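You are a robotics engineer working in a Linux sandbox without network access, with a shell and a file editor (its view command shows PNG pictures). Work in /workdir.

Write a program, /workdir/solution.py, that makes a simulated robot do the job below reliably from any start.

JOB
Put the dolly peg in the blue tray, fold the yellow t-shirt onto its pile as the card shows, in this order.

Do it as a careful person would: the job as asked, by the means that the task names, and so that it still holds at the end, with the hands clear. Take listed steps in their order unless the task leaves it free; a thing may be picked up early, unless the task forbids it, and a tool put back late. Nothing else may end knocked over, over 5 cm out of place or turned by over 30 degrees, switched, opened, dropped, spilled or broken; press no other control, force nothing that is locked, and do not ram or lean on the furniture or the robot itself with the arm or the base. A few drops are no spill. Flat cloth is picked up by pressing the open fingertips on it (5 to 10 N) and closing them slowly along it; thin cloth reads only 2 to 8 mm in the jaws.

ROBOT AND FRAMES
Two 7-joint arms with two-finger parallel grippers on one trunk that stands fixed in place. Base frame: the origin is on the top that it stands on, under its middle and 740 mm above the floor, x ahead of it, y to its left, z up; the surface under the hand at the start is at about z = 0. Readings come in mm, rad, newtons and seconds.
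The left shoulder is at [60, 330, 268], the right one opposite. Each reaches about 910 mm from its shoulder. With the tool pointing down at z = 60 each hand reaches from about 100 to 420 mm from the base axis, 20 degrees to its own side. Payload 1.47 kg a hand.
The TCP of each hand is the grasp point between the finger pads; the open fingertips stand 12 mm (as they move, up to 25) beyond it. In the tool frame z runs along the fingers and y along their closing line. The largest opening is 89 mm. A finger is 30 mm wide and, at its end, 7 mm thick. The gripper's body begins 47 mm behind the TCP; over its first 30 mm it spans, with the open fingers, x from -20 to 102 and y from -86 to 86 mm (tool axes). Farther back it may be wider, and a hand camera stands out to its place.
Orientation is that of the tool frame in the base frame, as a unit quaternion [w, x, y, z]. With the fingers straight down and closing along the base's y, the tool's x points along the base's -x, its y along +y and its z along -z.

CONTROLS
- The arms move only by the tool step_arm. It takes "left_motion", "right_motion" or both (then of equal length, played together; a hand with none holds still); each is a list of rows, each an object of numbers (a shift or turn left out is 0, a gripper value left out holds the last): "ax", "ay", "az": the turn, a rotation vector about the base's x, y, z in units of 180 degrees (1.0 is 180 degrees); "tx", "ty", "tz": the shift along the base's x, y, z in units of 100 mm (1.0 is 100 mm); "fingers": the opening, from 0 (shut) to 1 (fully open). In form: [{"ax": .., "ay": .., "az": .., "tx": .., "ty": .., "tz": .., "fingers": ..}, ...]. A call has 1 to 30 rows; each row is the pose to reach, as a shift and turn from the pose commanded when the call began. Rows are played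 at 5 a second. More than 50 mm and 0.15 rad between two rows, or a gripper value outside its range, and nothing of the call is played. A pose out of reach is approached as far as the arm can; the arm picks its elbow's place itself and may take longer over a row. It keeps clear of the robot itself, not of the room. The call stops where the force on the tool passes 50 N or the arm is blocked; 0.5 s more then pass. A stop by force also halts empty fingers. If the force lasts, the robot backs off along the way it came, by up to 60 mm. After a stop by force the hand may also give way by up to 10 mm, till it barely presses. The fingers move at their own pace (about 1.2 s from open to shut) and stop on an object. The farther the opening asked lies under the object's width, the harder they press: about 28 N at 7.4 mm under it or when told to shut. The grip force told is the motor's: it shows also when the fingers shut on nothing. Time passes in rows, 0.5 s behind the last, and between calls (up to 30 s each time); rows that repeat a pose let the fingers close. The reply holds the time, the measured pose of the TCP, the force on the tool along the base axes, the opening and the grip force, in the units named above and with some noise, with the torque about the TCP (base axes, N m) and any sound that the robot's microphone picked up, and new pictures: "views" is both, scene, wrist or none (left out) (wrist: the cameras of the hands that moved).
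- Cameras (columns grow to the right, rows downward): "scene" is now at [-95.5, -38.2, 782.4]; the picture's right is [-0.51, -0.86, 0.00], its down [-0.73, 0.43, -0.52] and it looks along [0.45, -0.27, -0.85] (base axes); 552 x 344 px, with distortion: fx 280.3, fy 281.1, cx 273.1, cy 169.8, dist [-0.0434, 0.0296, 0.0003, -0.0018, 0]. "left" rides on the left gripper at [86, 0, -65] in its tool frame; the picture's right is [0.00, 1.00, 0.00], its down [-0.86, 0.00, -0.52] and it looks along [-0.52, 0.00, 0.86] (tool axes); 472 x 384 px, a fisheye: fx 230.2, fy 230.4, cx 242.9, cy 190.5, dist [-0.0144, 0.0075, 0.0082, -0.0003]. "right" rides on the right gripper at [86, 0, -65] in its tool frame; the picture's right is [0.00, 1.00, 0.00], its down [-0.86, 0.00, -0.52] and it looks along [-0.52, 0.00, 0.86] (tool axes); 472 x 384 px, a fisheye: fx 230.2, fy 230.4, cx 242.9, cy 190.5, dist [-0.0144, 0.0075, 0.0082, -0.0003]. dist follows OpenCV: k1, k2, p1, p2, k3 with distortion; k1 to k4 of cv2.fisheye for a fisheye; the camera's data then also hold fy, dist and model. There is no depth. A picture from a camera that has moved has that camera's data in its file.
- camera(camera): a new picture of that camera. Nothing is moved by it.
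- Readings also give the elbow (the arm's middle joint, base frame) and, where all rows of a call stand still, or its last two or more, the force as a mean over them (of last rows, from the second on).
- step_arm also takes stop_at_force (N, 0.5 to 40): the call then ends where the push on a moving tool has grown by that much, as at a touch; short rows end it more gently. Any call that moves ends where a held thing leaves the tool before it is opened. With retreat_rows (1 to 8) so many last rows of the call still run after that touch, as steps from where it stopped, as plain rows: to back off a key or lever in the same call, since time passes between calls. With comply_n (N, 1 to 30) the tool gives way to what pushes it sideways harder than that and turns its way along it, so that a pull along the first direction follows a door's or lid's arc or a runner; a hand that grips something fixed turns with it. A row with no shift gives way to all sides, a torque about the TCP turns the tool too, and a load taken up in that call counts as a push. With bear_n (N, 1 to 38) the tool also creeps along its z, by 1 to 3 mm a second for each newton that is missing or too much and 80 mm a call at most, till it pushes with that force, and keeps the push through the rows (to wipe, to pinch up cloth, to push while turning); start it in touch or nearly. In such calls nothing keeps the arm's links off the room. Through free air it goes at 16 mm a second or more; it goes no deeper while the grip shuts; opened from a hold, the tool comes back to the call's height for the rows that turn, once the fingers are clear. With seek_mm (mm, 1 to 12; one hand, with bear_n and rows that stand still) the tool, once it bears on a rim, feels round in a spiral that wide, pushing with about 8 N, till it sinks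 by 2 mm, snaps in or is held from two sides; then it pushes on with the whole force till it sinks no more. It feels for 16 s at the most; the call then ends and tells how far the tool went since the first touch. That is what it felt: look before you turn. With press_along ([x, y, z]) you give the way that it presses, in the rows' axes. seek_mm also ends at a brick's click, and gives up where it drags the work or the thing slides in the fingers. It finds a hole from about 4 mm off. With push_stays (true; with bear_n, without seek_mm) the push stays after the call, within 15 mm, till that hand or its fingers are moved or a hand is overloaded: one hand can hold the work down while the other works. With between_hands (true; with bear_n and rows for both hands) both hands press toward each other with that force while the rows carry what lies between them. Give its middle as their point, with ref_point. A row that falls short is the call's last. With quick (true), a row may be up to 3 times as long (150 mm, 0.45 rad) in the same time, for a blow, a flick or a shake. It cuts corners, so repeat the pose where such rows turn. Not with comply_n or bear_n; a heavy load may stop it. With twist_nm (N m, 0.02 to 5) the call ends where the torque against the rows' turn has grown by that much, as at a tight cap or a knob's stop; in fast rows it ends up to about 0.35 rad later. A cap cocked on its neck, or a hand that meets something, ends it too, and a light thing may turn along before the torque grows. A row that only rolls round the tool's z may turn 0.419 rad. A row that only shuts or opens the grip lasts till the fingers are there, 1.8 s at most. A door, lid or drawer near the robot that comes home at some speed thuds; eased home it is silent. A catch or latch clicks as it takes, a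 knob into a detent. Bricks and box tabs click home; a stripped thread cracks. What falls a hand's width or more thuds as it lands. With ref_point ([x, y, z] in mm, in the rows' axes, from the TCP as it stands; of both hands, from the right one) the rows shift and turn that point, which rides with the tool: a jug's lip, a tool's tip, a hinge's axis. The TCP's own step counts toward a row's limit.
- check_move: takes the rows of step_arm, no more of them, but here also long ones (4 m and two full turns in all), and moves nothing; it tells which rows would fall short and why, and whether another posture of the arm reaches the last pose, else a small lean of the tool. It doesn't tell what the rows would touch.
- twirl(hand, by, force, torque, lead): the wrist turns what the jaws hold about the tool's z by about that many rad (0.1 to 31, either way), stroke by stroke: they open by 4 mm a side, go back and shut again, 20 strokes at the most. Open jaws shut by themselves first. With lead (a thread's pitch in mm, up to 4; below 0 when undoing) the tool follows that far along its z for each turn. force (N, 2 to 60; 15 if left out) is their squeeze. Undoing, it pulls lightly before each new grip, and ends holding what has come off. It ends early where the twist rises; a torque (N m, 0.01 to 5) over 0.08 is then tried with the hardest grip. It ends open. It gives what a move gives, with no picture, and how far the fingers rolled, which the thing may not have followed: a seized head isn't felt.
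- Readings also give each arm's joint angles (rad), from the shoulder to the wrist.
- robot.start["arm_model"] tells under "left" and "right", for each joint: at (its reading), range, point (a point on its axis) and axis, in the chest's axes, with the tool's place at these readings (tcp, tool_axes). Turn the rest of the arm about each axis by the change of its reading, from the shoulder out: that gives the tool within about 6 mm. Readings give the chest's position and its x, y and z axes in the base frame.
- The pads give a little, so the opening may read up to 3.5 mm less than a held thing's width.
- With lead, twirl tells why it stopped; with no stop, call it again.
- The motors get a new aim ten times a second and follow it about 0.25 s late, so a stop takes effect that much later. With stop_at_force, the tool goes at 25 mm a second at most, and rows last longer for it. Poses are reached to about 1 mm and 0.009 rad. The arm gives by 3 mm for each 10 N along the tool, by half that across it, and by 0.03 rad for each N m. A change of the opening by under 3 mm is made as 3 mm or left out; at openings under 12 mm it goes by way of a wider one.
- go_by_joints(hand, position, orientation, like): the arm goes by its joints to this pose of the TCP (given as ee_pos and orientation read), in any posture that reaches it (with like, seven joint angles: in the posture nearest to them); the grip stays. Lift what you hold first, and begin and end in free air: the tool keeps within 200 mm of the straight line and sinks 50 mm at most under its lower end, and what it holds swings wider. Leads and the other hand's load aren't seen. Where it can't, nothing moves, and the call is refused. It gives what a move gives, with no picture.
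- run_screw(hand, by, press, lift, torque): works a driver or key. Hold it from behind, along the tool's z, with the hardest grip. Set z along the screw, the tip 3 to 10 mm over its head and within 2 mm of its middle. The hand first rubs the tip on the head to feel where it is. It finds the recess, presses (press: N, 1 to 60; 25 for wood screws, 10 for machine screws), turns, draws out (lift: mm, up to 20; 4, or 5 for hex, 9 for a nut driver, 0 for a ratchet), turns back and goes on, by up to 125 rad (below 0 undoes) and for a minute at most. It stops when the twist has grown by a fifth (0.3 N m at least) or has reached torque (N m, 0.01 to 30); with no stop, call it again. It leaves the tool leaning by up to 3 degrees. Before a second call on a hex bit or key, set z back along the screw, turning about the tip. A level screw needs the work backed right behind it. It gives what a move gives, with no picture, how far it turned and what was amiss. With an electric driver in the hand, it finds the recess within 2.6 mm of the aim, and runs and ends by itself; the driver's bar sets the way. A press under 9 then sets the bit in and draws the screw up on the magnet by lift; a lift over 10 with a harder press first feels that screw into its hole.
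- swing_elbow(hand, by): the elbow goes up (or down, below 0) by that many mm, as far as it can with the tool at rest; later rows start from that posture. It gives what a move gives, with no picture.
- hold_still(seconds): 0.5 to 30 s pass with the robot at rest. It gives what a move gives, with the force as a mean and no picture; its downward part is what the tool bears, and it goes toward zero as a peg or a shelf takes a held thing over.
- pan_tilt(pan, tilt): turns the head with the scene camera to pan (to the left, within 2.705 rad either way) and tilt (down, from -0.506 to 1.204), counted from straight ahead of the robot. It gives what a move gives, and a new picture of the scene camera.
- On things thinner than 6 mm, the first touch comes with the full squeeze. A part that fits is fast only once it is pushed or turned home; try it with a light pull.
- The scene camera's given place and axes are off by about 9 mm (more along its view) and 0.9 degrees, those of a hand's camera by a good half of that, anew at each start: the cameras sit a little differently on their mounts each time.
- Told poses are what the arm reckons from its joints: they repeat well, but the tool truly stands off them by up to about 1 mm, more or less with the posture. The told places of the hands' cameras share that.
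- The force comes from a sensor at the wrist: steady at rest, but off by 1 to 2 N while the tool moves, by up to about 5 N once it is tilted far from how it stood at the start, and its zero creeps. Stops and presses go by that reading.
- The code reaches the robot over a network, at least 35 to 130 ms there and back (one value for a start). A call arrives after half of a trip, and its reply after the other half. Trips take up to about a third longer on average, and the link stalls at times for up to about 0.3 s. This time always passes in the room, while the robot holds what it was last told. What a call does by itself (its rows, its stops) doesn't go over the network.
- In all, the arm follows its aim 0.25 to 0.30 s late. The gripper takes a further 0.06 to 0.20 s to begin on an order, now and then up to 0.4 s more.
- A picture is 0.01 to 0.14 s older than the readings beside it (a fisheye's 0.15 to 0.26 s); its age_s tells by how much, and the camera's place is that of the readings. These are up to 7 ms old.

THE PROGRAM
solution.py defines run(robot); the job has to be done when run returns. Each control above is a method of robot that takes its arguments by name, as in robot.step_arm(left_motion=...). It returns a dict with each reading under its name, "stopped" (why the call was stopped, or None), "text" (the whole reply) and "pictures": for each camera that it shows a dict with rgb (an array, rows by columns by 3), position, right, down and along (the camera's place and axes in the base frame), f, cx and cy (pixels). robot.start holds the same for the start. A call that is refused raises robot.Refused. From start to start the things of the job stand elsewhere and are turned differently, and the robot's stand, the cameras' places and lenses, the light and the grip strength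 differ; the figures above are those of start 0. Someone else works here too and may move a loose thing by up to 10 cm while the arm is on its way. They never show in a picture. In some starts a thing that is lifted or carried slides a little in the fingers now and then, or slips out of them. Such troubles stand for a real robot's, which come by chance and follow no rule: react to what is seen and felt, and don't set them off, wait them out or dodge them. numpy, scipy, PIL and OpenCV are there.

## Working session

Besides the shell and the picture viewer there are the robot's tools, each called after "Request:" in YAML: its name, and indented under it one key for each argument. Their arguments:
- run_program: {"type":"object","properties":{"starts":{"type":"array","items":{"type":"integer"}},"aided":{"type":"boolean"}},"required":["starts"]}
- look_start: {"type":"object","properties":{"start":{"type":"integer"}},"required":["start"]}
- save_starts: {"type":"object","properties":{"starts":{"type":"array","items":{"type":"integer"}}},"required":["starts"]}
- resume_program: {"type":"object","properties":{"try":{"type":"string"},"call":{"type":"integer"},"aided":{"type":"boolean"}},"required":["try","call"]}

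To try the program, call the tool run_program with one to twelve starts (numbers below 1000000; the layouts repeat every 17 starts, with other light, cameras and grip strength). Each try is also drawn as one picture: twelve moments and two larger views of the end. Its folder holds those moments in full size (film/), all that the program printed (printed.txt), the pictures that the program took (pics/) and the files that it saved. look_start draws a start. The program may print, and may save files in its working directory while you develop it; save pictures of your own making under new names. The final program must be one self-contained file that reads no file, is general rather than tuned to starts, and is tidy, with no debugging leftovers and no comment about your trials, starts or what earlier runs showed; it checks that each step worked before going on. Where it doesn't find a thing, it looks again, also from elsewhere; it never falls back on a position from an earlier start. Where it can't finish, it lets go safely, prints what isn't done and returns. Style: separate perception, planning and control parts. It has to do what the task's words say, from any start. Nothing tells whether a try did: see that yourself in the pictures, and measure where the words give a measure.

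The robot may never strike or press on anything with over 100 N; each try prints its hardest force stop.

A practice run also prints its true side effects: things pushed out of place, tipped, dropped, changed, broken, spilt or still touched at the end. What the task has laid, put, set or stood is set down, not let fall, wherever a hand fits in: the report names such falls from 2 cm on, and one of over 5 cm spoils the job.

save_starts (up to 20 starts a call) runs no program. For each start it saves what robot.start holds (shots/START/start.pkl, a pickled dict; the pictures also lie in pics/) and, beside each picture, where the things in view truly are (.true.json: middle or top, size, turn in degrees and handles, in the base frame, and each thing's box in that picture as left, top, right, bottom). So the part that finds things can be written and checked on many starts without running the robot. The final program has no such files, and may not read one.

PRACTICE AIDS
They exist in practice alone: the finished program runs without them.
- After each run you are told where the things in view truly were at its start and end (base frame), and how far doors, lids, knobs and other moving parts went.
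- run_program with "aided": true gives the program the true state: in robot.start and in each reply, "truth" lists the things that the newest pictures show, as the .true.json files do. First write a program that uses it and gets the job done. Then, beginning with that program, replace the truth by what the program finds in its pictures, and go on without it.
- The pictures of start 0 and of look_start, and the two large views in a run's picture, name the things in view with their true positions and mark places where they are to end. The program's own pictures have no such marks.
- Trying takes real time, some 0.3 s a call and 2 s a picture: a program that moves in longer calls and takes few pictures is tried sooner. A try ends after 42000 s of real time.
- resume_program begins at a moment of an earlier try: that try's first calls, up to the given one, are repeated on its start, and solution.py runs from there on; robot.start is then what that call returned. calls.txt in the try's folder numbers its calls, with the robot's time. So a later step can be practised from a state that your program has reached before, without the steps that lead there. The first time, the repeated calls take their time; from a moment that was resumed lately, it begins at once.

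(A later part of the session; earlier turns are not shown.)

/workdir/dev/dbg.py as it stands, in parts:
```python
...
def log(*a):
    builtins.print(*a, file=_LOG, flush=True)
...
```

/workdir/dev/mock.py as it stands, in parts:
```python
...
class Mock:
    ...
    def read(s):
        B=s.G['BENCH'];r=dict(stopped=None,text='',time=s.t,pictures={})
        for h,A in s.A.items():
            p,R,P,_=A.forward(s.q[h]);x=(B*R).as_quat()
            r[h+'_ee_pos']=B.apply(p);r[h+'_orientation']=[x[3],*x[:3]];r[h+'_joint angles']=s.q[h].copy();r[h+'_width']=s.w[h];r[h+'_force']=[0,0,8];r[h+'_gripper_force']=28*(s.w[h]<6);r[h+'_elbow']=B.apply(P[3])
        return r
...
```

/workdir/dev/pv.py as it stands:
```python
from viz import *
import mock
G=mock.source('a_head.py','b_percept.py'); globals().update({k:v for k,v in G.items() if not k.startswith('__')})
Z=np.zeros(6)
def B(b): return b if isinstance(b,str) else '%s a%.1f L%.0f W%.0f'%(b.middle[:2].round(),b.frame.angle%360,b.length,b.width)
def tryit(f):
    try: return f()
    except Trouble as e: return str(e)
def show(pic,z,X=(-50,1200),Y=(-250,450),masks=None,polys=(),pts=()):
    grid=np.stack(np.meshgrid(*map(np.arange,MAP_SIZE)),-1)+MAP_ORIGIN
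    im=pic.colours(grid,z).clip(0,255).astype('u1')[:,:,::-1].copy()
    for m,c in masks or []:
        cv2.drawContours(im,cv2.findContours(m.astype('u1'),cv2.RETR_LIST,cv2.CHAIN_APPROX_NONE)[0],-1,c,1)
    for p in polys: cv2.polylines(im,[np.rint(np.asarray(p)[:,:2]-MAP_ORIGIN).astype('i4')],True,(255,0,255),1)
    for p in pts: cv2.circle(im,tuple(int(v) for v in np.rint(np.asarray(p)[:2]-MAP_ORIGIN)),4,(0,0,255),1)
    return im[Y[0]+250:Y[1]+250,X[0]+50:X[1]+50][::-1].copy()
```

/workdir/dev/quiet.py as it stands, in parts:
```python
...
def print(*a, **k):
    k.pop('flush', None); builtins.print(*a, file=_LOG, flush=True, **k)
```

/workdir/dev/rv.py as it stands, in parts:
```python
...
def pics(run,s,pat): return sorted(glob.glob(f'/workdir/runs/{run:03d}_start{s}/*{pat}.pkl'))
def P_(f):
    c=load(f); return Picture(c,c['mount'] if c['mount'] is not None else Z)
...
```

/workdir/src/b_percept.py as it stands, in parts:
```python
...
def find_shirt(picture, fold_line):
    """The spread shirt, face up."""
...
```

```bash
cd /workdir; cat src/e_job.py
```

```text
# ================================================================ the job

PARKED = Pose((200, 480, 250), 180)
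BENCH_MIDDLE = np.array([475.0, 95.0, 0.0])
MOVED = 35        # cloth that has shifted by this much since it was looked at has been moved
EDGE_SLACK = 25   # how far the folded shirt may end off the pile's edges
OVERVIEWS = [view_of(BENCH_MIDDLE + [aside, 12, 0], 270, height) for aside, height in ((0, 320), (200, 280), (-200, 280))]


class Job:
    def __init__(self, robot):
        self.rig = Rig(robot)
        self.shoulders = {hand: arm.shoulder for hand, arm in self.rig.arms.items()}
        self.mount = np.zeros(6)
        self.tray = self.pile = self.spread = self.last_picture = None
        self.undone = ['putting the dolly peg in the blue tray', 'folding the yellow t-shirt onto its pile']

    def picture(self):
        self.last_picture = Picture(self.rig.photograph(), self.mount)
        return self.last_picture

    def look(self, pose):
        self.rig.travel('right', pose)
        if self.rig.width('right') < FULL_GAP - 5:
            self.rig.set_gaps({'right': FULL_GAP})
        return self.picture()

    def search(self, finder, poses):
        """Looks from one pose after another till the finder has what it wants."""
        for pose in poses:
            try:
                return finder(self.look(pose))
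            except NotSeen as failure:
                last = failure
        raise last

    def search_around(self, finder, place, yaw, height):
        return self.search(finder, [view_of(place, yaw, height), view_of(place, yaw - 20, height + 70),
                                    view_of(place, 180, height + 70)])

    def calibrate(self):
        self.rig.travel('left', PARKED)
        middle = self.search(lambda picture: centre_of(spread_outline(TopView(picture, CLOTH_TOP))), OVERVIEWS)
        pictures = [self.look(view_of(middle + [aside, out, 0], yaw, height))
                    for aside, out, yaw, height in ((0, 0, 270, 330), (0, 20, 190, 220), (0, 60, 110, 300), (200, 20, 270, 280))]
        self.mount = fit_mount(pictures)

    # ---------------------------------------------------------------- the peg

    def pick_peg(self, peg):
        rig = self.rig
        for _ in range(4):
            grip = Pose(peg.middle + UP * (peg.top - 13), nearest_turn(peg.frame.angle, 240, 180))
            before, peg = peg, find_peg(self.look(grip.moved(120 * UP)), peg.top - 8)
            if np.linalg.norm(peg.middle - before.middle) < 12:
                break
        grip = Pose(peg.middle + UP * (peg.top - 13), nearest_turn(peg.frame.angle, grip.yaw, 180), gap=49)
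        rig.move({'right': [grip.moved(70 * UP), grip.moved(40 * UP), grip.moved(15 * UP), grip]}, step=20)
        rig.set_gaps({'right': 0})
        rig.move({'right': [grip.moved(42 * UP, gap=None)]})
        return self.holds_peg()

    def holds_peg(self):
        return 9 < self.rig.width('right') < 22

    def place_peg(self, tray):
        rig = self.rig
        for _ in range(3):
            yaw = nearest_turn(tray.frame.angle, 265, 180)
            low = Pose(tray.middle + 50 * UP, yaw)
            rig.move({'right': [low, low.moved(20 * heading(yaw) + 60 * UP)]})
            if not self.holds_peg():
                return
            before, tray = tray, find_tray(self.picture())
            if np.linalg.norm(tray.middle - before.middle) < 15:
                break
        place = Pose(tray.middle + 9 * UP, nearest_turn(tray.frame.angle, yaw, 180))
        rig.move({'right': [place.moved(45 * UP), place.moved(26 * UP)]}, step=20)
        if not self.holds_peg():
            return
        rig.lower(['right'], 26)
        rig.set_gaps({'right': 40})
        rig.move({'right': [place.moved(80 * UP)]})

    def peg_is_stowed(self):
        picture = self.look(view_of(self.tray.middle, 270, 170))
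        self.tray = find_tray(picture)
        return self.tray.distance(find_peg(picture, 12).corners).max() < 3

    def stow_peg(self):
        for _ in range(5):
            self.tray = self.search(find_tray, OVERVIEWS)
            with suppress(NotSeen, Stopped):
                peg = self.search(find_peg, OVERVIEWS)
                if self.tray.distance(peg.middle) < 40 and self.peg_is_stowed():
                    return
                if self.pick_peg(peg):
                    self.place_peg(self.tray)
                    if self.peg_is_stowed():
                        return
            self.rig.let_go()
        raise Trouble('the peg is not in the tray')

    # ---------------------------------------------------------------- looking at the shirt

    def measure_pile(self, near, asides):
        pictures = [self.look(far_view_of(near, self.shoulders['right'], aside)) for aside in asides]
        top = height_of(pictures, [find_printed(picture, 45, near)[1] for picture in pictures], 45)
        return replace(find_printed(pictures[-1], top - 3, near)[0], top=top + 5)

    def see_pile(self, near=None):
        """Measures the pile where it was last seen; if it isn't there, searches the bench for it."""
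        if near is not None:
            with suppress(NotSeen):
                return self.measure_pile(near, (130, 0))
        near = self.search(lambda picture: find_printed(picture, 35, near)[0], OVERVIEWS[1:] + OVERVIEWS[:1]).middle
        with suppress(NotSeen):
            return self.measure_pile(near, (130, 0))
        return self.measure_pile(near, (90, -30))

    def see_spread(self, _=None):
        return self.search(lambda picture: find_shirt(picture, self.pile.width / 2 + 2), OVERVIEWS)

    def see_half_folded(self, strip):
        return self.search_around(lambda picture: find_half_folded(picture, strip, self.pile),
                                  strip.frame.point(strip.length / 2, 75), strip.frame.angle + 270, 290)

    def see_strip(self, strip):
        return self.search_around(lambda picture: find_folded(picture, strip, self.pile), strip.middle, strip.frame.angle + 270, 250)

    def see_packet(self, packet):
        return self.search_around(lambda picture: find_folded(picture, packet, self.pile), packet.middle, packet.frame.angle + 270, 170)

    def see_flipped(self, packet):
        self.pile = self.see_pile(self.pile.middle)
        return self.search_around(lambda picture: find_folded(picture, packet, self.pile, collar_up=True), packet.middle, packet.frame.angle, 170)

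    def see_stacked(self, pile):
        stacked = self.see_pile(pile.middle)
        if stacked.top < pile.top + 10:
            raise NotSeen('the shirt is not on the pile')
        return stacked

    # ---------------------------------------------------------------- handling the shirt

    def take(self, stroke):
        rig, planned_from = self.rig, self.last_picture
        for hand in ('right', 'left'):
            if hand in stroke.grips:
                rig.travel(hand, stroke.grips[hand].moved(110 * UP))
        if 'right' in stroke.grips and cloth_shift(planned_from, self.picture(), stroke.grips['right'].tip) > MOVED:
            raise Missed('the shirt has been moved')
        grips, weak = dict(stroke.grips), list(stroke.grips)
        for attempt in range(3):
            if attempt:
                rig.move({hand: [grip.moved(4 * UP, gap=None)] for hand, grip in grips.items()})
                rig.set_gaps({hand: grips[hand].gap for hand in weak})
                grips.update({hand: grips[hand].moved(4 * stroke.inward, gap=grips[hand].gap + 10) for hand in weak})
            rig.pinch({hand: grips[hand] for hand in weak})
            rig.move({hand: [grip.moved(24 * UP, gap=None)] for hand, grip in grips.items()})
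            weak = [hand for hand in grips if rig.width(hand) < stroke.thickness[hand]]
            if not weak:
                break
        if min(map(rig.width, grips)) < 1:
            raise Missed('the cloth could not be pinched')

    def perform(self, stroke):
        if stroke.grips:
            self.take(stroke)
        for leg in stroke.legs:
            self.rig.move(leg)
        if stroke.release:
            self.rig.move(stroke.release)
            if 'left' in stroke.release:
                self.rig.travel('left', PARKED)

    def turn_over(self, shirt):
        self.spread = shirt
        half, goal = self.pile.width / 2 + 2, plan_workspace(self.tray)
        self.perform(plan_turn_over(shirt, goal, half))
        return Box(goal, shirt.length, 2 * half, 6)

    def fold_side(self, shirt):
        width = self.pile.width + 4
        self.perform(plan_side(shirt, width, self.spread.span))
        return Box(Frame(shirt.frame.point(0, width / 2 + 6), shirt.frame.angle), shirt.length, width, 6)

    def fold_hem(self, strip):
        lift, collar = plan_hem_lift(strip, self.shoulders)
        length = self.pile.length + 1
        self.perform(lift)
        self.perform(plan_hem_lay(strip, self.shoulders, collar, length))
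        return Box(Frame(strip.frame.point(collar - length), strip.frame.angle), length, strip.width + 12, 14)

    def flip(self, packet):
        goal = plan_flip_goal(packet, self.pile)
        self.perform(plan_flip(packet, goal, self.shoulders))
        return goal

    def stack(self, packet):
        self.perform(plan_stack(packet, plan_stack_goal(packet, self.pile, self.rig.arms['right'].lean)))
        return self.pile

    def fold_shirt(self):
        """Does the steps in turn. The look before each one tells whether the last has worked; one that left no trace is repeated."""
        steps = (self.turn_over, self.fold_side, self.fold_hem, self.flip, self.stack)
        looks = (self.see_spread, self.see_half_folded, self.see_strip, self.see_packet, self.see_flipped, self.see_stacked)
        self.pile = self.see_pile()
        shirt, expected = self.see_spread(), None
        for step, look_before, look_after in zip(steps, looks, looks[1:]):
            for tries_left in (2, 1, 0):
                try:
                    goal = step(shirt)
                    shirt, expected = look_after(goal), goal
                    break
                except Trouble:
                    if not tries_left:
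                        raise
                    self.rig.let_go()
                    self.rig.travel('left', PARKED)
                    shirt = look_before(expected)
        offset = np.abs(self.pile.frame.local(shirt.corners) - self.pile.frame.local(self.pile.corners)).max()
        if offset > EDGE_SLACK:
            raise Trouble(f'it lies on the pile, but with a corner {offset:.0f} mm off')

    def run(self):
        self.calibrate()
        for part in (self.stow_peg, self.fold_shirt):
            part()
            self.undone.pop(0)


def run(robot):
    job = Job(robot)
    try:
        job.run()
    except (Trouble, robot.Refused) as trouble:
        print(f'Not done: {" and ".join(job.undone)} ({trouble}).')
        with suppress(Trouble, robot.Refused):
            job.rig.let_go()
```

```bash
cd /workdir/dev; cat mj.py; echo ------; cat mv.py; echo ------; cat e16.py; echo -----; cat dbg.py; echo ----; cat mk.sh; echo; cat t28.py; echo ----; cat fin.py; echo ---; cat sm.py
```

```text
"""whole job on the kinematic mock, with stubbed perception"""
import sys,json,pickle,mock,numpy as np
from viz import truth
PILES={1:(925,106,256),4:(922,201,271),5:(931,156,287),10:(965,109,236),14:(963,144,260),16:(966,174,268)}
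def trial(n,var={},stub=None):
    G=mock.source('a_head.py','b_percept.py','c_plan.py','d_control.py','e_job.py')
    for k,x in var.items(): setattr(G['P'],k,x)
    Box,Frame,heading,tb=G['Box'],G['Frame'],G['heading'],G['to_bench']
    def box(c,a,L,W,top): return Box(Frame(np.array([c[0],c[1],0.])-L/2*heading(a),a),L,W,top)
    tr={t['name']:t for t in truth(n)[::-1]}
    p=[t for t in truth(n) if 'folded' in t['name'] and t['centre'][2]>20]
    pl=(*tb(p[0]['centre'])[:2],p[0]['yaw']+135) if p else PILES[n]
    pile=box(pl,pl[2],218,179,42); tray=box(tb(tr['blue tray']['centre']),tr['blue tray']['yaw']+135,150,100,30)
    peg=[box(tb(tr['dolly peg']['centre']),tr['dolly peg']['yaw']+45,100,16,16)]
    cx=450 if n in(0,7,8,12,13) else 500
    m=mock.Mock(G,n); m.camera=lambda camera: dict(m.read(),pictures={camera:None})
    G.update(Picture=lambda *a:None,TopView=lambda *a:None,spread_outline=lambda v:None,centre_of=lambda o:np.array([cx,85.,0]),fit_mount=lambda p:np.zeros(6),
      find_tray=lambda p:tray,find_peg=lambda p,z=8:peg[0] if z!=12 else box(tray.middle,tray.frame.angle,100,16,20),find_printed=lambda *a:(pile,pile.middle),height_of=lambda *a:60 if 'stack' in m.stats else 35,cloth_shift=lambda *a:0,
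      find_shirt=lambda p,h:G['Shirt'](Frame(np.array([cx,315.,0]),-90),447,332,423),
      find_half_folded=lambda p,e,pl:G['HalfFolded'](Frame(e.frame.point(0,-90),e.frame.angle),447,e.frame.point(0,166),e.frame.point(346,253)),
      find_folded=lambda p,e,pl,collar_up=0:(lambda w:G['Folded'](Frame(e.frame.origin,e.frame.angle+(2 if e.length>300 else 0)),min(e.length,438),w,e.top,w/2))(var.get('W',167)+(0 if e.length>300 else 10)))
    J=G['Job']; J.holds_peg=lambda s:True
    if stub: stub(G,m)
    for nm in('calibrate','stow_peg','see_pile','turn_over','fold_side','fold_hem','flip','stack'):
        def wrap(f,nm=nm):
            def g(s,*a):
                old=m.tag;m.tag=nm;r=f(s,*a);m.tag=old;return r
            return g
        setattr(J,nm,wrap(getattr(J,nm)))
    G['run'](m); return m
if __name__=='__main__':
    ms=[(n,trial(n)) for n in map(int,sys.argv[1:])]
    for tag in ms[0][1].stats:
        print('%-10s'%tag,' '.join('%s=%.0f(%d)'%(k,*min((m.stats[tag][k],n) for n,m in ms if tag in m.stats)) for k in ms[0][1].stats[tag]))
------
import mj,numpy as np,sys
src=open(sys.argv[1]).read(); exec(src[src.index('\n')+1:src.index('_run0')])
for n,v in VAR.items():
    m=mj.trial(n,v)
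    print(n,*['%s: '%t+' '.join('%s=%.0f'%x for x in m.stats[t].items() if x[0] in('gap','col','card','llim','rlim','llean','rlean','err'))+' |' for t in sys.argv[2:] if t in m.stats],end='\n')
------
WATCH.update(stack=['right'])
G2 = dict(sg=29, so=30, sw=36)
VAR = {0: dict(), 1: dict(G2), 2: dict(cy=1), 3: dict(G2, cy=1), 6: {}, 7: {}, 10: {}, 14: {}, 16: {}}
_run0 = run
_g0 = plan_stack_goal
def plan_stack_goal(*a):
    g = _g0(*a); log('    goal', fmt(g), 'pile', fmt(a[1])); return g
def run(robot):
    n = int(robot.start['pictures']['right']['rgb'].sum()) % 4; v = VAR.get(n, {}); log('variant', n, v)
    for k, x in v.items(): setattr(P, k, x)
    try:
        _run0(robot)
    except Exception: log(traceback.format_exc()); raise
-----


# ---------------------------------------------------------------- development aids
import builtins, pickle, time, functools, traceback
np.set_printoptions(precision=1, suppress=True, linewidth=200)
_LOG = open('log.txt', 'w'); _T0 = time.time(); _N = [0, 0]
def log(*a):
    builtins.print(*a, file=_LOG, flush=True)
_KNOWN = ('time', 'left_', 'right_', 'chest', 'head pan', 'left joints', 'right joints', 'truth')
def fmt(x):
    if isinstance(x, Frame): return 'F(%.0f,%.0f a%.1f)' % (*x.origin[:2], x.angle)
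    if isinstance(x, Folded): return fmt(Box(x.frame, x.length, x.width, x.top)) + ' flank %.0f' % x.flank
    if isinstance(x, Box): return 'Box(%s mid %s L%.0f W%.0f top%.0f)' % (fmt(x.frame), x.middle[:2].round(), x.length, x.width, x.top)
    if isinstance(x, HalfFolded): return 'Half(%s corner %s tip %s)' % (fmt(x.frame), x.frame.local(x.hem_corner).round(), x.frame.local(x.sleeve_tip).round())
    if isinstance(x, tuple): return ' '.join(map(fmt, x))
    if hasattr(x, 'frame'): return '%s %s' % (fmt(x.frame), {k: round(float(v)) for k, v in vars(x).items() if np.isscalar(v)})
    return str(x)
def note(rig, tag):
    r = rig.reading; _N[1] += 1
    log(tag, '#%d t=%.1f real=%.0f' % (_N[1], r['time'], time.time() - _T0), ' | '.join('%s %s F%s w%.1f q7=%.2f eY%.0f' % (h[0], rig.tip(h).round().astype(int), np.round(r[h + '_force']).astype(int), r[h + '_width'], r[h + '_joint angles'][6], to_bench(r[h + '_elbow'])[1]) for h in HANDS))
    if 'bear' in tag: log('       torque', *['%s %s tilt %.1f z %.1f' % (h[0], (100 * tool_frame(r, h)[1].inv().apply(to_bench(r[h + '_wrist_torque']))).round(), math.degrees(math.asin(tool_frame(r, h)[1].apply([0, 1, 0])[2])), rig.tip(h)[2]) for h in HANDS])
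    for line in r['text'].split('\n'):
        if line.strip() and not line.startswith(_KNOWN): log('     >', line[:300])
_call0 = Rig._call
def _call1(self, control, **a):
    try:
        _call0(self, control, **a)
    except Trouble as e:
        log('    TROUBLE', repr(e)); raise
    finally:
        if 'seconds' in a: _N[1] += 1
        else: note(self, '  ' + ('bear' if 'bear_n' in a else 'jump' if 'like' in a else 'step'))
Rig._call = _call1
def save(rig, cam, name, mount=None):
    r = rig.robot.camera(camera=cam); _N[0] += 1; _N[1] += 1
    f = '%02d_%s' % (_N[0], name)
    pickle.dump(dict(r['pictures'][cam], mount=mount, truth=r.get('truth'), reading={k: v for k, v in r.items() if k not in ('pictures', 'truth')}), open(f + '.pkl', 'wb'))
    log('    pic', f, '#%d' % _N[1])
    for t in r.get('truth') or []:
        if t['name'] == 'yellow t-shirt' and _STAGE[0] not in ('calibrate', 'stow_peg'):
            log('      truth', to_bench(t['own_corners'] + [t['neck']]).round().astype(int).tolist(), 'top', t['top_z'])
    return r['pictures'][cam]
_STAGE = ['']; _JOB = []
def _photo(self, hand='right'):
    self._call(self.robot.hold_still, seconds=0.5)
    return save(self, hand, _STAGE[0], _JOB[0].mount)
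Rig.photograph = _photo
def _traced(name):
    f = globals()[name]
    def g(*a, **k):
        try: out = f(*a, **k)
        except Exception as e:
            log('   ', name, 'FAILED', repr(e)); raise
        log('   ', name, '->', fmt(out * [1, 1, 1, 57, 57, 57] if name == 'fit_mount' else out)); return out
    globals()[name] = g
for _n in [n for n in globals() if n.startswith('find_')] + ['fit_mount', 'height_of', 'plan_workspace', 'cloth_shift']: _traced(_n)
def _staged(name):
    f = getattr(Job, name)
    def g(self, *a, **k):
        _JOB[:] = [self]; _STAGE[0] = name; log('==', name, *map(fmt, a)); return f(self, *a, **k)
    setattr(Job, name, g)
for _n in ('calibrate', 'stow_peg', 'turn_over', 'fold_side', 'fold_hem', 'flip', 'stack', 'see_spread', 'see_half_folded', 'see_strip', 'see_packet', 'see_flipped', 'see_stacked'): _staged(_n)
_take0 = Job.take
def _take1(self, stroke):
    _take0(self, stroke); log('    HELD', _STAGE[0], {h: self.rig.width(h) for h in stroke.grips})
Job.take = _take1
_move0 = Rig.move
WATCH = {}
def _move1(self, paths, *a, **k):
    _move0(self, paths, *a, **k)
    for cam in WATCH.get(_STAGE[0], ()): save(self, cam, _STAGE[0] + '_' + cam, _JOB[0].mount)
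Rig.move = _move1
----
#!/bin/bash
cd /workdir/dev; cat ../src/a_head.py ../src/b_percept.py ../src/c_plan.py ../src/d_control.py ../src/e_job.py "$@" > ../solution.py

"""final outline against the true pile: size, edges, turn"""
from fin import *
def final(run,s,pb=None,z=58):
    pb=pb or pile_boxes(run,s); b=pb[True][-1]
    f=pics(run,s,'_see_stacked')[-1]; v=TopView(P_(f),z)
    o=v.cloth_near(b.middle,15000); h=v.hull(o); l=b.frame.local(h)
    # print: direction of the mast and hull
    im=inframe(f,b.frame,66,A=(-40,270),C=(-140,140),res=1).astype(float)+1; B,G,R=im.transpose(2,0,1)
    ins=cv2.erode(((R>1.0*G)|(B>1.05*G)|(im.min(-1)>0.8*im.max(-1))).astype('u1'),np.ones((9,9)))>0
    red=(R>1.75*G)&(B>0.3*G); navy=(B>0.72*R)&(B>0.98*G)&(G<1.22*R)&(im.max(-1)<0.8*np.percentile(R,90))
    m=cv2.morphologyEx((navy&ins).astype('u1'),cv2.MORPH_OPEN,np.ones((5,5))); m[:,130:]=0; m[:50]=0; m[230:]=0
    n,lab,st,ce=cv2.connectedComponentsWithStats(m); k=1+np.argmax(st[1:,4]); ys,xs=np.nonzero(lab==k)
    ang=math.degrees(math.atan(np.polyfit(ys,xs,1)[0]))
    e=enclosing_box(h,0); ea=nearest_turn(e.frame.angle-b.frame.angle,0,90)
    rel=load(pics(run,s,'_stack_right')[-2]); zz=to_bench(0.86*np.array(rel['along'])-0.52*np.array(rel['down']))
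    lean=np.degrees(np.arcsin([zz@b.frame.along,zz@b.frame.across]))
    d=(b.middle-[276,-191,0]); t=[t for t in load(f)['truth'] if t['name']=='yellow t-shirt'][0]
    print('%2d %2d lean %4.0f %3.0f d %.0f out %.2f | hull angle %5.1f rect %5.1f %.0fx%.0f | along %4.0f..%.0f across %4.0f..%.0f cen %s top %.0f'%(run,s,*lean,np.linalg.norm(d),d@b.frame.along/np.linalg.norm(d),ang,ea,e.length,e.width,l[:,0].min(),l[:,0].max(),l[:,1].min(),l[:,1].max(),b.frame.local(centre_of(h)).round(),t['top_z']))
if __name__=='__main__':
  for run in map(int,sys.argv[1:]):
    for d in sorted(glob.glob(f'/workdir/runs/{run:03d}_start*'),key=lambda d:int(d.split('start')[-1])):
        try: final(run,int(d.split('start')[-1]))
        except Exception as e: print(d,repr(e)[:50])
----
"""end states in the frame of the true top shirt of the pile"""
from rv import *
import re
def pile_boxes(run,s):
    out={}
    for f in sorted(glob.glob(f'/workdir/runs/{run:03d}_start{s}/*.pkl')):
        for t in load(f).get('truth') or []:
            if 'folded' in t['name']:
                a=t['yaw']+135;c=to_bench(t['centre']);out.setdefault(c[2]>20,[]).append(Box(Frame(c*[1,1,0]-114.5*heading(a),a),229,189,42))
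    return out
def view(run,s,f,z=55,res=1,pb=None,say=True):
    pb=pb or pile_boxes(run,s);b=pb[True][-1]
    t=[t for t in load(f)['truth'] if t['name']=='yellow t-shirt'][0]
    if say: print(s,f.split('/')[-1][:-4],'pile moved',b.frame.local(pb[True][0].middle).round()-[114.5,0],round(b.frame.angle-pb[True][0].frame.angle),'pts',b.frame.local(to_bench(t['own_corners']+[t['neck']])).round().astype(int).tolist(),'top',t['top_z'],'mid',b.frame.local(to_bench(t['centre'])).round())
    return inframe(f,b.frame,z,A=(-40,270),C=(-140,140),res=res,boxes=[(b,(255,255,255))])
def staged(run,s):
    L=open(f'/workdir/runs/{run:03d}_start{s}/log.txt').read()
    ps=re.findall(r'pic (\S+_see_(?:packet|flipped)) #\d+\n(?:\s+truth.*\n)?\s+find_folded -> Box\(F\((-?\d+),(-?\d+) a(-?[\d.]+)\).*? L(\d+) W(\d+)',L)
    for nm,x,y,a,l,w in ps[:2]:
        fr=Frame(np.array([float(x),float(y),0]),float(a))
        yield inframe(f'/workdir/runs/{run:03d}_start{s}/{nm}.pkl',fr,14,res=1,boxes=[(Box(fr,229,189),(255,255,255))]),f'{s} {l}x{w}'
if __name__=='__main__':
    run=int(sys.argv[1]);ims=[];lab=[]
    for s in map(int,sys.argv[2:]):
        pb=pile_boxes(run,s)
        row=list(staged(run,s))+[(view(run,s,f,pb=pb),'') for f in pics(run,s,'_see_stacked')[-1:]+pics(run,s,'_post')]
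        row+=[(row[0][0]*0,"")]*(3-len(row))
        ims+=[r[0] for r in row];lab+=[r[1] for r in row]
    mont(ims,'m1.png',6,1,lab)
---
"""one-line summaries of a run"""
import sys,re,glob
r=int(sys.argv[1])
for d in sorted(glob.glob(f'/workdir/runs/{r:03d}_start*'),key=lambda d:int(d.split('start')[-1])):
    try: L=open(d+'/log.txt').read().split('\n')
    except: continue
    print(d.split('_')[-1],L[0][8:] if L[0].startswith('variant') else '')
    out=[];prev=0;mx=0
    for i,l in enumerate(L):
        m=re.search(r'real=(\d+)',l)
        if m: mx=max(mx,int(m[1])-prev);prev=int(m[1])
        if l.startswith('== ') and l.split()[1] in('turn_over','fold_side','fold_hem','flip','stack'): out.append('|'+l.split()[1][-4:])
        if l.startswith('  bear') and not L[i+1].startswith('  bear'):
            w=re.findall(r' w([\d.]+)',l); out.append('p'+'/'.join(x for x in w if float(x)<13))
        if 'HELD' in l: out.append('H'+'/'.join(re.findall(r': ([\d.]+)',l)))
        if re.match(r'\s+find_(half_)?folded',l): out.append(re.sub(r' mid \[.*?\]| top\d+|Box|Half|F','',l.split('->')[-1].strip()))
        if 'FAILED' in l: out.append(l.strip()[:70])
    tops=re.findall(r'top ([\d.]+)\n','\n'.join(L)+'\n')
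    print('   ',' '.join(out),'top',tops[-1:] ,'real',prev,'max',mx)
```

```bash
cd /workdir/dev; export PYTHONPATH=.:$PYTHONPATH
python - <<'E'
s=open('mj.py').read()
s=s.replace("setattr(G['P'],k,x)","G[k]=x").replace("447,332,423","447,505,423")
open('mj.py','w').write(s)
E
cat mock.py | head -80; time python mj.py 0 4 6 10 16; diff old027/c_plan.py ../src/c_plan.py | head -150; diff old027/e_job.py ../src/e_job.py
```

```text
"""kinematic stand-in for the robot"""
import numpy as np, math, pickle
from scipy.spatial.transform import Rotation
def seg_dist(a,b,c,d):
    t=np.linspace(0,1,12)[:,None];P=a+(b-a)*t;Q=c+(d-c)*t
    return np.linalg.norm(P[:,None]-Q[None],axis=2).min()
class Mock:
    class Refused(Exception): pass
    def __init__(s,G,n,verbose=True):
        s.G=G;s.start=pickle.load(open(f'/workdir/shots/{n}/start.pkl','rb'));s.v=verbose
        s.A={h:G['Arm'](s.start,h) for h in('left','right')}
        s.q={h:np.array(s.start[h+'_joint angles']) for h in s.A};s.t=0;s.w={h:88.8 for h in s.A};s.tag='';s.stats={};s.trace=[]
    def read(s):
        B=s.G['BENCH'];r=dict(stopped=None,text='',time=s.t,pictures={})
        for h,A in s.A.items():
            p,R,P,_=A.forward(s.q[h]);x=(B*R).as_quat()
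            r[h+'_ee_pos']=B.apply(p);r[h+'_orientation']=[x[3],*x[:3]];r[h+'_joint angles']=s.q[h].copy();r[h+'_width']=s.w[h];r[h+'_force']=[0,0,8];r[h+'_gripper_force']=28*(s.w[h]<6);r[h+'_elbow']=B.apply(P[3])
        return r
    def ik(s,h,p,R,q):
        A=s.A[h];q=q.copy()
        for k in range(12):
            p0,R0,P,Ax=A.forward(q);e=np.r_[(p-p0)/300,(R*R0.inv()).as_rotvec()]
            if np.abs(e).max()<3e-4:break
            J=np.vstack([np.cross(Ax,p0-P).T/300,Ax.T]);dq=J.T@np.linalg.solve(J@J.T+1e-4*np.eye(6),e)
            q=np.clip(q+dq/max(1,np.abs(dq).max()/.2),*A.limits.T)
        return q,np.abs(e).max()*300
    def body(s,h):
        p,R,P,Ax=s.A[h].forward(s.q[h]);x,y,z=R.as_matrix().T
        w5=P[4]+Ax[4]*((P[5]-P[4])@Ax[4])
        el=P[3]-Ax[3]*((P[3]-s.A[h].shoulder)@Ax[3])
        return dict(fore=(el,w5,50),wrist=(w5,p-247*z,50),hand=(p-247*z,p-70*z,45),cam=(p+80*x-65*z,p+80*x-90*z,28),jaw=(p-55*z+45*y,p-55*z-45*y,20),up=(s.A[h].shoulder,el,55))
    def note(s,err):
        b={h:s.body(h) for h in s.A};o={}
        o['gap']=min(seg_dist(u[0],u[1],v[0],v[1])-u[2]-v[2] for u in b['left'].values() for v in b['right'].values())
        o['elbY']=b['right']['fore'][0][1]
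        o['col']=min(seg_dist(b[h][k][0],b[h][k][1],s.A[g].shoulder*[1,1,0],s.A[g].shoulder)-b[h][k][2]-65 for h in b for g in b for k in('hand','cam','jaw'))
        card=1e3
        for k,(a,c,r) in b['right'].items():
            for t in np.linspace(0,1,6):
                p=a+(c-a)*t;zc=np.clip(p[2],0,265);Xc=max(p[0],480);foot=np.interp(Xc,[480,646,716,1100],[-140,-100,-87,-114])
                card=min(card,np.linalg.norm([p[0]-Xc,max(0,p[1]-(foot-96*zc/265))*.94,p[2]-zc])-r)
        o['card']=card
        for h in s.A:
            m=np.minimum(s.q[h]-s.A[h].limits[:,0],s.A[h].limits[:,1]-s.q[h]);o[h[0]+'lim']=100*m.min()
            o[h[0]+'lean']=-math.degrees(math.acos(min(1,-s.A[h].forward(s.q[h])[1].apply([0,0,1.])[2])))
        o['err']=-err
        d=s.stats.setdefault(s.tag,{})
        for k,v in o.items(): d[k]=min(d.get(k,1e9),v)
        d['t']=s.t
        s.trace.append((s.tag,s.t,{h:(s.A[h].forward(s.q[h])[0].round(),s.q[h].round(2)) for h in s.A},o))
    def step_arm(s,**a):
        B=s.G['BENCH'];hs=[h for h in s.A if h+'_motion' in a];f={h:s.A[h].forward(s.q[h])[:2] for h in hs};last={h:(np.zeros(3),Rotation.identity()) for h in hs}
        for i in range(len(a[hs[0]+'_motion'])):
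            err=0
            for h in hs:
                r=a[h+'_motion'][i];d=B.inv().apply([r['tx'],r['ty'],r['tz']])*100;R=Rotation.from_rotvec(B.inv().apply([r['ax'],r['ay'],r['az']])*math.pi)
                assert np.linalg.norm(d-last[h][0])<=50 and (R*last[h][1].inv()).magnitude()<=.15
                last[h]=(d,R);s.q[h],e=s.ik(h,f[h][0]+d+np.array([0,0,(5. if s.tag in('flip','stack') else 2.)*(len(a[h+'_motion'])==3 and 'bear_n' in a)]),R*f[h][1],s.q[h]);err=max(err,e)
                if 'fingers' in r: assert 0<=r['fingers']<=1; s.w[h]=max(5,r['fingers']*89)
            s.t+=.2;s.note(err)
        s.t+=.6;return s.read()
    def go_by_joints(s,hand,position,orientation,like):
        B=s.G['BENCH'];R=B.inv()*Rotation.from_quat([*orientation[1:],orientation[0]])
        q,e=s.ik(hand,B.inv().apply(position),R,np.array(like));q0=s.q[hand]
        for t in np.linspace(0,1,8)[1:]: s.q[hand]=q0+(q-q0)*t;s.note(e)
        s.t+=2.5;return s.read()
    def hold_still(s,seconds): s.t+=seconds;return s.read()
    def camera(s,camera): return s.read()
    def report(s):
        for k,d in s.stats.items(): print('%-10s'%k,' '.join('%s=%.0f'%x for x in d.items()))
    def dump(s,tag,every=3,hands=('right',)):
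        for t in [t for t in s.trace if t[0]==tag][::every]:
            print('%.1f'%t[1],*[(' '.join('%4.0f'%v for v in t[2][h][0])+' |'+' '.join('%5.2f'%v for v in t[2][h][1])) for h in hands],'gap %.0f elb %.0f card %.0f err %.0f'%(t[3]['gap'],t[3]['elbY'],t[3]['card'],t[3]['err']))
def source(*files):
    G={'__name__':'sol'}
    import sys,types
    m=types.ModuleType('sol');sys.modules['sol']=m
    for f in files: exec(compile(open('/workdir/src/'+f).read(),f,'exec'),m.__dict__)
    return m.__dict__
calibrate  gap=253(0) elbY=-254(0) col=198(10) card=10(16) llim=98(0) llean=-0(16) rlim=46(6) rlean=-2(0) err=-0(0) t=14(0)
stow_peg   gap=160(0) elbY=-247(16) col=190(16) card=117(6) llim=112(0) llean=-0(4) rlim=35(16) rlean=-13(16) err=-0(4) t=45(16)
see_pile   gap=87(0) elbY=-227(16) col=247(16) card=77(10) llim=112(0) llean=-0(4) rlim=79(4) rlean=-33(16) err=-0(16) t=234(16)
           gap=253(0) elbY=-208(0) col=260(0) card=113(10) llim=112(0) llean=-0(4) rlim=65(0) rlean=-24(16) err=-0(16) t=185(16)
turn_over  gap=179(10) elbY=-223(0) col=160(0) card=25(6) llim=86(10) llean=-23(4) rlim=30(0) rlean=-28(10) err=-0(0) t=87(16)
fold_side  gap=125(6) elbY=-192(0) col=125(0) card=62(10) llim=112(0) llean=-20(10) rlim=49(0) rlean=-12(0) err=-0(6) t=113(16)
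fold_hem   gap=45(0) elbY=-223(0) col=140(0) card=108(0) llim=89(10) llean=-26(0) rlim=20(0) rlean=-22(0) err=-0(6) t=142(16)
flip       gap=51(4) elbY=-305(6) col=115(6) card=87(6) llim=27(6) llean=-26(10) rlim=3(0) rlean=-15(10) err=-0(16) t=175(16)
stack      gap=330(10) elbY=-158(6) col=338(0) card=48(10) llim=112(0) llean=-0(4) rlim=88(16) rlean=-40(16) err=-0(0) t=230(16)
5a6
> LEFT_REACH = 805       # how far from its shoulder the left hand can lay cloth down
8,20c9,16
< 
< 
< class P:
<     ll, ff = 16, 0.8
<     aa, ag, ab, als, ars, ah = 20, 50, 1, 20, -3, 10
<     ca, cg, cb, ch, ct, cs, ci, cl, cy, cw, cscoop = 15, 42, 0, 43, 22, 18, 18, 1, 5, 2, True
<     bl, br, reach = -5, 24, 805
<     cth = 2.3
<     sa, sg, so, sz, sl, ss, st, sw = 0.525, 34, 32, 20, 15, 36, 5.6, 38
<     sp, sh, sc, sx, sq = 10, 85, -30, -5.5, -4
<     moved = 35
<     cf, ce = 0.7, 0
<     fg, fi, fz, fs, fw, fp, fscoop, fd, fb = 45, 22, 22, 34, 36, 15, (), 0, 4
---
> ELBOW_ROOM = 16        # the left hand leans by this angle to keep clear of the right one
> HEM_SLACK = -5         # how far outside the fold line the side's fold is aimed, at the hem
> SLEEVE_SLACK = 18      # and at the sleeve, which is drawn on as the fingers slide off it
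> SLEEVE_TUCK = 0        # the sleeve is laid this far toward the hem, which tucks the shoulder in
> HEM_DRIFT = 7          # the carried hem drifts to the right by this much
> STACK_GATHER = 31      # how much of the packet's side is pinched to carry it
> STACK_SHORT = 28       # the hand lets go this far before the place of that side
> STACK_LEAN = 15        # and leans back by this angle
61,67c57
< def plan_workspace(tray):
<     """Where the shirt is folded: the middle of its hem, clear of the tray and within reach of both hands."""
<     frame = Frame(np.array([300.0, 176.0, 0.0]), -15)
<     return Frame(frame.point(0) + [max(0.0, frame.local(tray.corners)[:, 0].max() + 46), 0, 0], frame.angle)
< 
< 
< def edge_grip(edge, outward, gather, yaw, lean=None):
---
> def edge_grip(edge, outward, gather, yaw):
70c60
<     return Pose(edge * [1, 1, 0] + outward * (6 - gap / 2) + UP, yaw, lean, gap)
---
>     return Pose(edge * [1, 1, 0] + outward * (6 - gap / 2) + UP, yaw, gap=gap)
73,75c63,70
< def scoop(edge, outward, gather, yaw, lean=None):
<     """An edge grip that takes all layers: the outer finger slides on the bench."""
<     return edge_grip(edge, outward, gather, yaw, lean).moved(4 * UP, brink=outward)
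---
> def corner_pose(frame, half, shoulders, hand, ahead, height, forward=0.0):
>     """A hand that holds an edge `half` off its middle, clear of the other hand, with its camera on the outside."""
>     if hand == 'left':
>         tip = frame.point(ahead, half, height)
>         yaw = min(frame.angle + 270, bearing(tip - shoulders[hand]) + 360 - ROLL_MARGIN)
>         return Pose(tip, yaw, forward * frame.along - ELBOW_ROOM * frame.across)
>     tip = frame.point(ahead, -half, height)
>     return Pose(tip, max(frame.angle + 85, bearing(tip - shoulders[hand]) + ROLL_MARGIN), forward * frame.along)
78c73
< def sweep_off(pose, forward, gap=16, length=45, lead=4):
---
> def sweep_off(pose, forward, gap, length, lead=4):
80,81c75,76
<     steps = ((0.25 * lead, 0), (0.5 * lead, 0), (lead, 0), (max(0.35 * length, lead + 4), 0), (0.7 * length, 0), (length, 2),
<              (length + 3, 25), (0.5 * length, 80))
---
>     steps = ((0.25 * lead, 0), (0.5 * lead, 0), (lead, 0), (max(0.35 * length, lead + 4), 0), (0.7 * length, 0),
>              (length, 2), (length + 3, 25), (0.5 * length, 80))
84a80,85
> def plan_workspace(tray):
>     """Where the shirt is folded: the middle of its hem, clear of the tray and within reach of both hands."""
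>     frame = Frame(np.array([300.0, 176.0, 0.0]), -15)
>     return Frame(frame.origin + [max(0.0, frame.local(tray.corners)[:, 0].max() + 46), 0, 0], frame.angle)
> 
> 
87,90c88,91
<     frame = shirt.frame
<     span = shirt.shoulder - 24 - P.aa
<     grips = {'left': Pose(frame.point(P.aa, half + P.als, 3), frame.angle + 270, P.ab * frame.along, gap=P.ag),
<              'right': Pose(frame.point(shirt.shoulder - 18, half + P.ars, 4), frame.angle + 360, 8 * frame.along, gap=30)}
---
>     frame, inset = shirt.frame, 20
>     span = shirt.shoulder - 24 - inset
>     grips = {'left': Pose(frame.point(inset, half + 20, 3), frame.angle + 270, frame.along, gap=50),
>              'right': Pose(frame.point(shirt.shoulder - 18, half - 3, 4), frame.angle + 360, 8 * frame.along, gap=30)}
96c97
<     start, end = grips['left'].tip, goal.point(P.aa, 22 - half)
---
>     start, end = grips['left'].tip, goal.point(inset, 22 - half)
102c103
<            for ahead, height, extra, tilt in ((280, 205, 0, 0), (110, 75, 8, 0), (30, 28, 14, 4), (0, P.ah, 16, 5))]
---
>            for ahead, height, extra, tilt in ((280, 205, 0, 0), (110, 75, 8, 0), (30, 28, 14, 4), (0, 10, 16, 5))]
105c106
<     release = {'left': sweep_off(left, 0 * UP, 30), 'right': sweep_off(right, -goal.across, 30, 15)}
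---
>     release = {'left': sweep_off(left, LEVEL, 30, 45), 'right': sweep_off(right, -goal.across, 30, 15)}
109,110c110,114
< def plan_side(shirt, width):
<     """Folds the far side over, by its hem corner and its sleeve tip, to leave a strip of this width."""
---
> def plan_side(shirt, width, span):
>     """Folds the far side over, by its hem corner and its sleeve tip, to leave a strip of this width.
> 
>     A creased sleeve is drawn out on the way, so its length is taken from the spread shirt's span.
>     """
111a116,117
>     corner, tip = shirt.hem_corner + 15 * frame.along, shirt.sleeve_tip - 5 * frame.along
>     creased = max(0.0, (span + width) / 2 - 8 - frame.local(tip)[1])
113,114c119,120
<     for hand, edge, gather, slack, height, tilt in (('left', shirt.hem_corner + 15 * frame.along, 16, P.bl, 16, 20),
<                                                     ('right', shirt.sleeve_tip - 5 * frame.along, 20, P.br, 22, 12)):
---
>     for hand, edge, gather, slack, tuck, height, tilt in (('left', corner, 16, HEM_SLACK, 0, 16, 20),
>                                                           ('right', tip, 20, SLEEVE_SLACK - creased / 2, SLEEVE_TUCK, 22, 12)):
119,122c125,127
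<         held = replace(grips[hand], gap=None)
<         arcs[hand] = [held.moved(-frame.across * radius * (1 - math.cos(part * math.pi))
<                                  + UP * (0.75 * radius * math.sin(part * math.pi) + height * part),
<                                  lean=tilt * part * frame.across)
---
>         arcs[hand] = [grips[hand].moved(-frame.across * radius * (1 - math.cos(part * math.pi)) - frame.along * tuck * part
>                                         + UP * (0.75 * radius * math.sin(part * math.pi) + height * part),
>                                         lean=tilt * part * frame.across, gap=None)
124c129,131
<     release = {hand: sweep_off(arc[-1], -frame.across) for hand, arc in arcs.items()}
---
>     if not grips:
>         raise Missed('no side is left to fold in')
>     release = {hand: sweep_off(arc[-1], -frame.across, 16, 45) for hand, arc in arcs.items()}
128,140d134
< def corner_pose(frame, half, shoulders, hand, ahead, height, forward=0.0):
<     """A hand that holds an edge `half` off its middle, leaning clear of the other hand, with its camera on the outside."""
<     if hand == 'left':
<         tip = frame.point(ahead, half, height)
<         return Pose(tip, min(frame.angle + 270, bearing(tip - shoulders[hand]) + 360 - ROLL_MARGIN), forward * frame.along - P.ll * frame.across)
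<     tip = frame.point(ahead, -half, height)
<     return Pose(tip, max(frame.angle + 85, bearing(tip - shoulders[hand]) + ROLL_MARGIN), forward * frame.along)
< 
< 
< def hem_pose(strip, *place, aside=0.0, spread=0.0):
<     return corner_pose(strip.frame, strip.width / 2 - P.ci + spread, *place).moved(aside * strip.frame.across)
< 
< 
142,146c136,144
<     """Raises the hem by its corners and draws the strip back till its collar end is within reach of both hands."""
<     grips = {hand: replace(hem_pose(strip, shoulders, hand, P.ca, 1, P.cb), gap=P.cg, brink=-strip.frame.along if P.cscoop and hand == 'left' else None) for hand in HANDS}
<     collar = strip.frame.point(strip.length, strip.width / 2)
<     back = max(0.0, np.linalg.norm((collar - shoulders['left'])[:2]) - P.reach)
<     leg = {hand: [hem_pose(strip, shoulders, hand, ahead, height, spread=P.cw) for ahead, height in ((35 - back / 2, 80), (64 - back, 100))]
---
>     """Raises the hem by its corners and draws the strip back till its collar end is within reach of both hands.
> 
>     Also gives the station along the strip at which the collar end then lies.
>     """
>     frame, half = strip.frame, strip.width / 2 - 16
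6a7,8
> MOVED = 35        # cloth that has shifted by this much since it was looked at has been moved
> EDGE_SLACK = 25   # how far the folded shirt may end off the pile's edges
15c17
<         self.tray = self.pile = self.last_picture = None
---
>         self.tray = self.pile = self.spread = self.last_picture = None
112c114,115
<         for asides in ((130, 0), (90, -30)):
---
>         """Measures the pile where it was last seen; if it isn't there, searches the bench for it."""
>         if near is not None:
114,117c117,121
<                 if near is None or asides[1]:
<                     near = self.search(lambda picture: find_printed(picture, 35, near)[0], OVERVIEWS[1:] + OVERVIEWS[:1]).middle
<                 return self.measure_pile(near, asides)
<         raise NotSeen('the pile is not in view')
---
>                 return self.measure_pile(near, (130, 0))
>         near = self.search(lambda picture: find_printed(picture, 35, near)[0], OVERVIEWS[1:] + OVERVIEWS[:1]).middle
>         with suppress(NotSeen):
>             return self.measure_pile(near, (130, 0))
>         return self.measure_pile(near, (90, -30))
149c153
<         if 'right' in stroke.grips and cloth_shift(planned_from, self.picture(), stroke.grips['right'].tip) > P.moved:
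---
>         if 'right' in stroke.grips and cloth_shift(planned_from, self.picture(), stroke.grips['right'].tip) > MOVED:
175a180
>         self.spread = shirt
182c187
<         self.perform(plan_side(shirt, width))
---
>         self.perform(plan_side(shirt, width, self.spread.span))
186c191,192
<         lift = plan_hem_lift(strip, self.shoulders)
---
>         lift, collar = plan_hem_lift(strip, self.shoulders)
>         length = self.pile.length + 1
188,189d193
<         collar = min(strip.length, strip.frame.local(lift.legs[-1]['left'][-1].tip)[0] + strip.length - 52)
<         length = self.pile.length + P.cl
221c225
<         if offset > 25:
---
>         if offset > EDGE_SLACK:
real	0m8.254s
user	0m8.364s
sys	0m0.052s
```

```bash
cd /workdir/dev; export PYTHONPATH=.:$PYTHONPATH; cat rv.py | head -50; cat > t29.py <<'E'
from rv import *
import re
for d in sorted(glob.glob('/workdir/runs/027_start*')):
    s=int(d.split('start')[-1])
    f=pics(27,s,'_see_spread')[-1]
    sh=find_shirt(P_(f),91.5)
    L=open(d+'/log.txt').read()
    tip=re.findall(r'find_half_folded -> .*',L)
    print(s,round(sh.length),round(sh.span),round(sh.shoulder),(sh.span+183)/2-8,tip)
E
python t29.py
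```

```text
from pv import *
def pics(run,s,pat): return sorted(glob.glob(f'/workdir/runs/{run:03d}_start{s}/*{pat}.pkl'))
def P_(f):
    c=load(f); return Picture(c,c['mount'] if c['mount'] is not None else Z)
def grid(im,X,Y,step=50):
    o=im.copy()
    for x in range(-500,1500,step): cv2.line(o,(x-X[0],0),(x-X[0],o.shape[0]),(255,255,255),1)
    for y in range(-500,1500,step): cv2.line(o,(0,Y[1]-1-y),(o.shape[1],Y[1]-1-y),(255,255,255),1)
    return cv2.addWeighted(im,.88,o,.12,0)
def top(f,z=4,X=(230,800),Y=(-50,400),**k): return grid(show(P_(f),z,X,Y,**k),X,Y)
def raw(f): return load(f)['rgb'][:,:,::-1].copy()
def inframe(f,frame,z,A=(-40,270),C=(-140,140),res=.5,boxes=()):
    """view in a frame: columns = along, rows = -across"""
    a,c=np.meshgrid(np.arange(*A,res),np.arange(C[1],C[0],-res))
    pts=frame.origin[:2]+a[...,None]*frame.along[:2]+c[...,None]*frame.across[:2]
    im=P_(f).colours(pts,z).clip(0,255).astype('u1')[:,:,::-1].copy()
    for b,col in boxes:
        l=frame.local(b.corners); cv2.polylines(im,[np.rint(np.c_[(l[:,0]-A[0])/res,(C[1]-l[:,1])/res]).astype('i4')],True,col,1)
    return im
17 447 517 423 341.94018564951233 ['find_half_folded -> Half(F(262,78 a-14.9) corner [ -4. 239.] tip [326. 343.])']
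18 447 517 423 341.9864410259228 ['find_half_folded -> Half(F(334,82 a-15.5) corner [ -2. 247.] tip [328. 343.])']
19 448 517 422 342.1264650739415 ['find_half_folded -> Half(F(291,72 a-13.8) corner [ -9. 239.] tip [324. 340.])']
20 449 518 424 342.4826615776788 ['find_half_folded -> Half(F(270,83 a-15.9) corner [ -6. 245.] tip [326. 343.])']
23 449 517 424 342.2249877826996 ['find_half_folded -> Half(F(288,71 a-14.4) corner [ -4. 242.] tip [319. 341.])']
24 448 518 423 342.2987778896239 ['find_half_folded -> Half(F(265,76 a-14.9) corner [ -7. 240.] tip [323. 343.])']
26 448 518 423 342.480226134989 ['find_half_folded -> Half(F(287,69 a-13.8) corner [ -1. 253.] tip [333. 346.])']
27 448 517 423 341.9756309560791 ['find_half_folded -> Half(F(308,65 a-13.8) corner [ -4. 240.] tip [318. 297.])']
28 449 518 424 342.4939706616897 ['find_half_folded -> Half(F(263,74 a-14.5) corner [ -7. 243.] tip [324. 342.])']
29 448 519 423 342.9626277639759 ['find_half_folded -> Half(F(263,70 a-14.0) corner [-10. 231.] tip [318. 343.])']
30 448 518 424 342.4680651331346 ['find_half_folded -> Half(F(270,77 a-14.7) corner [ -4. 245.] tip [325. 342.])']
32 449 518 424 342.5869279021538 ['find_half_folded -> Half(F(275,74 a-14.9) corner [ -5. 246.] tip [328. 344.])']
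```

```bash
cd /workdir/dev; export PYTHONPATH=.:$PYTHONPATH; python fin.py 27 17 18 19 20 23 24 26 28; cp m1.png m3.png; python t28.py 27; cat t24.py
```

```text
17 33_see_stacked pile moved [ 0.5 -0. ] 0 pts [[201, 47], [199, -68], [133, 39], [134, -69], [211, -11]] top 80.0 mid [100.  -4.]
18 33_see_stacked pile moved [-0.5 -8. ] -1 pts [[205, 57], [210, -69], [169, 6], [137, -75], [219, -8]] top 78.0 mid [106. -18.]
19 36_see_stacked pile moved [ 0.5 -6. ] -1 pts [[193, 67], [175, -70], [144, 48], [141, -75], [223, -11]] top 81.0 mid [101.  -4.]
20 33_see_stacked pile moved [ 0.5 -0. ] 0 pts [[207, 63], [209, -61], [163, 18], [134, -69], [213, -2]] top 79.0 mid [102.  -8.]
23 33_see_stacked pile moved [-0.5 -0. ] 0 pts [[203, 52], [193, -70], [137, 33], [150, -58], [216, -3]] top 82.0 mid [102.  -6.]
24 33_see_stacked pile moved [0.5 0. ] 0 pts [[191, 56], [202, -44], [167, 10], [129, -66], [208, 7]] top 79.0 mid [100.  -6.]
26 33_see_stacked pile moved [ 0.5 -0. ] 0 pts [[207, 80], [206, -41], [153, 41], [133, -74], [222, -8]] top 78.0 mid [107.  -5.]
28 36_see_stacked pile moved [-0.5 -0. ] 0 pts [[205, 89], [199, -64], [146, 34], [134, -57], [217, -13]] top 77.0 mid [102.   1.]
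27 17 lean  -12  -5 d 696 out -0.82 | hull angle  -6.9 rect  -4.0 218x199 | along    1..224 across -103..96 cen [111.  -2.] top 80
27 18 lean  -14   5 d 718 out -0.61 | hull angle   3.9 rect   1.5 227x210 | along    4..231 across -119..90 cen [117. -14.] top 78
27 19 lean   -8   3 d 689 out -0.46 | hull angle  -3.5 rect  -3.5 233x196 | along   -4..232 across  -99..97 cen [113.  -3.] top 81
27 20 lean  -12   8 d 711 out -0.52 | hull angle   2.6 rect  -1.6 224x215 | along    1..225 across -114..102 cen [114.  -5.] top 79
27 23 lean    3  22 d 750 out 0.10 | hull angle  -2.6 rect  -3.1 225x204 | along   -0..226 across -107..97 cen [114.  -5.] top 82
27 24 lean   -2  15 d 716 out -0.04 | hull angle   2.3 rect   0.6 222x208 | along   -2..220 across -113..95 cen [110.  -6.] top 79
27 26 lean  -18   4 d 729 out -0.74 | hull angle   4.9 rect  -1.6 225x205 | along    6..231 across  -99..105 cen [119.  -1.] top 78
27 27 lean  -22   4 d 758 out -0.83 | hull angle  10.1 rect  -0.3 227x225 | along    7..232 across -114..113 cen [117.   3.] top 87
27 28 lean   -7  19 d 732 out -0.24 | hull angle  -5.0 rect  -3.9 224x207 | along    0..231 across -102..107 cen [116.   4.] top 77
27 29 lean   -5   8 d 679 out -0.23 | hull angle  -0.9 rect  -3.2 218x210 | along    0..223 across -108..102 cen [112.  -4.] top 83
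27 30 lean  -10  -7 d 685 out -0.85 | hull angle   3.4 rect  -0.3 222x209 | along   -0..222 across -109..101 cen [111.  -2.] top 75
27 32 lean  -13   3 d 702 out -0.66 | hull angle  -1.2 rect  -1.6 222x203 | along    3..226 across -102..101 cen [114.  -2.] top 76
from rv import *
import re
run=int(sys.argv[1]);ims=[];lab=[]
for s in map(int,sys.argv[2:]):
    L=open(f'/workdir/runs/{run:03d}_start{s}/log.txt').read()
    for nm,x,y,a in re.findall(r'pic (\S+_see_(?:half_folded|strip)) #\d+\n(?:\s+truth.*\n)?\s+find_\w+ -> \w+\(F\((-?\d+),(-?\d+) a(-?[\d.]+)\)',L):
        fr=Frame(np.array([float(x),float(y),0]),float(a)); h='half' in nm
        ims.append(inframe(f'/workdir/runs/{run:03d}_start{s}/{nm}.pkl',fr,5,A=(-15,460),C=(-20,340) if h else (-115,245),res=1));lab.append(str(s))
mont(ims,'m1.png',4,1,lab)
```

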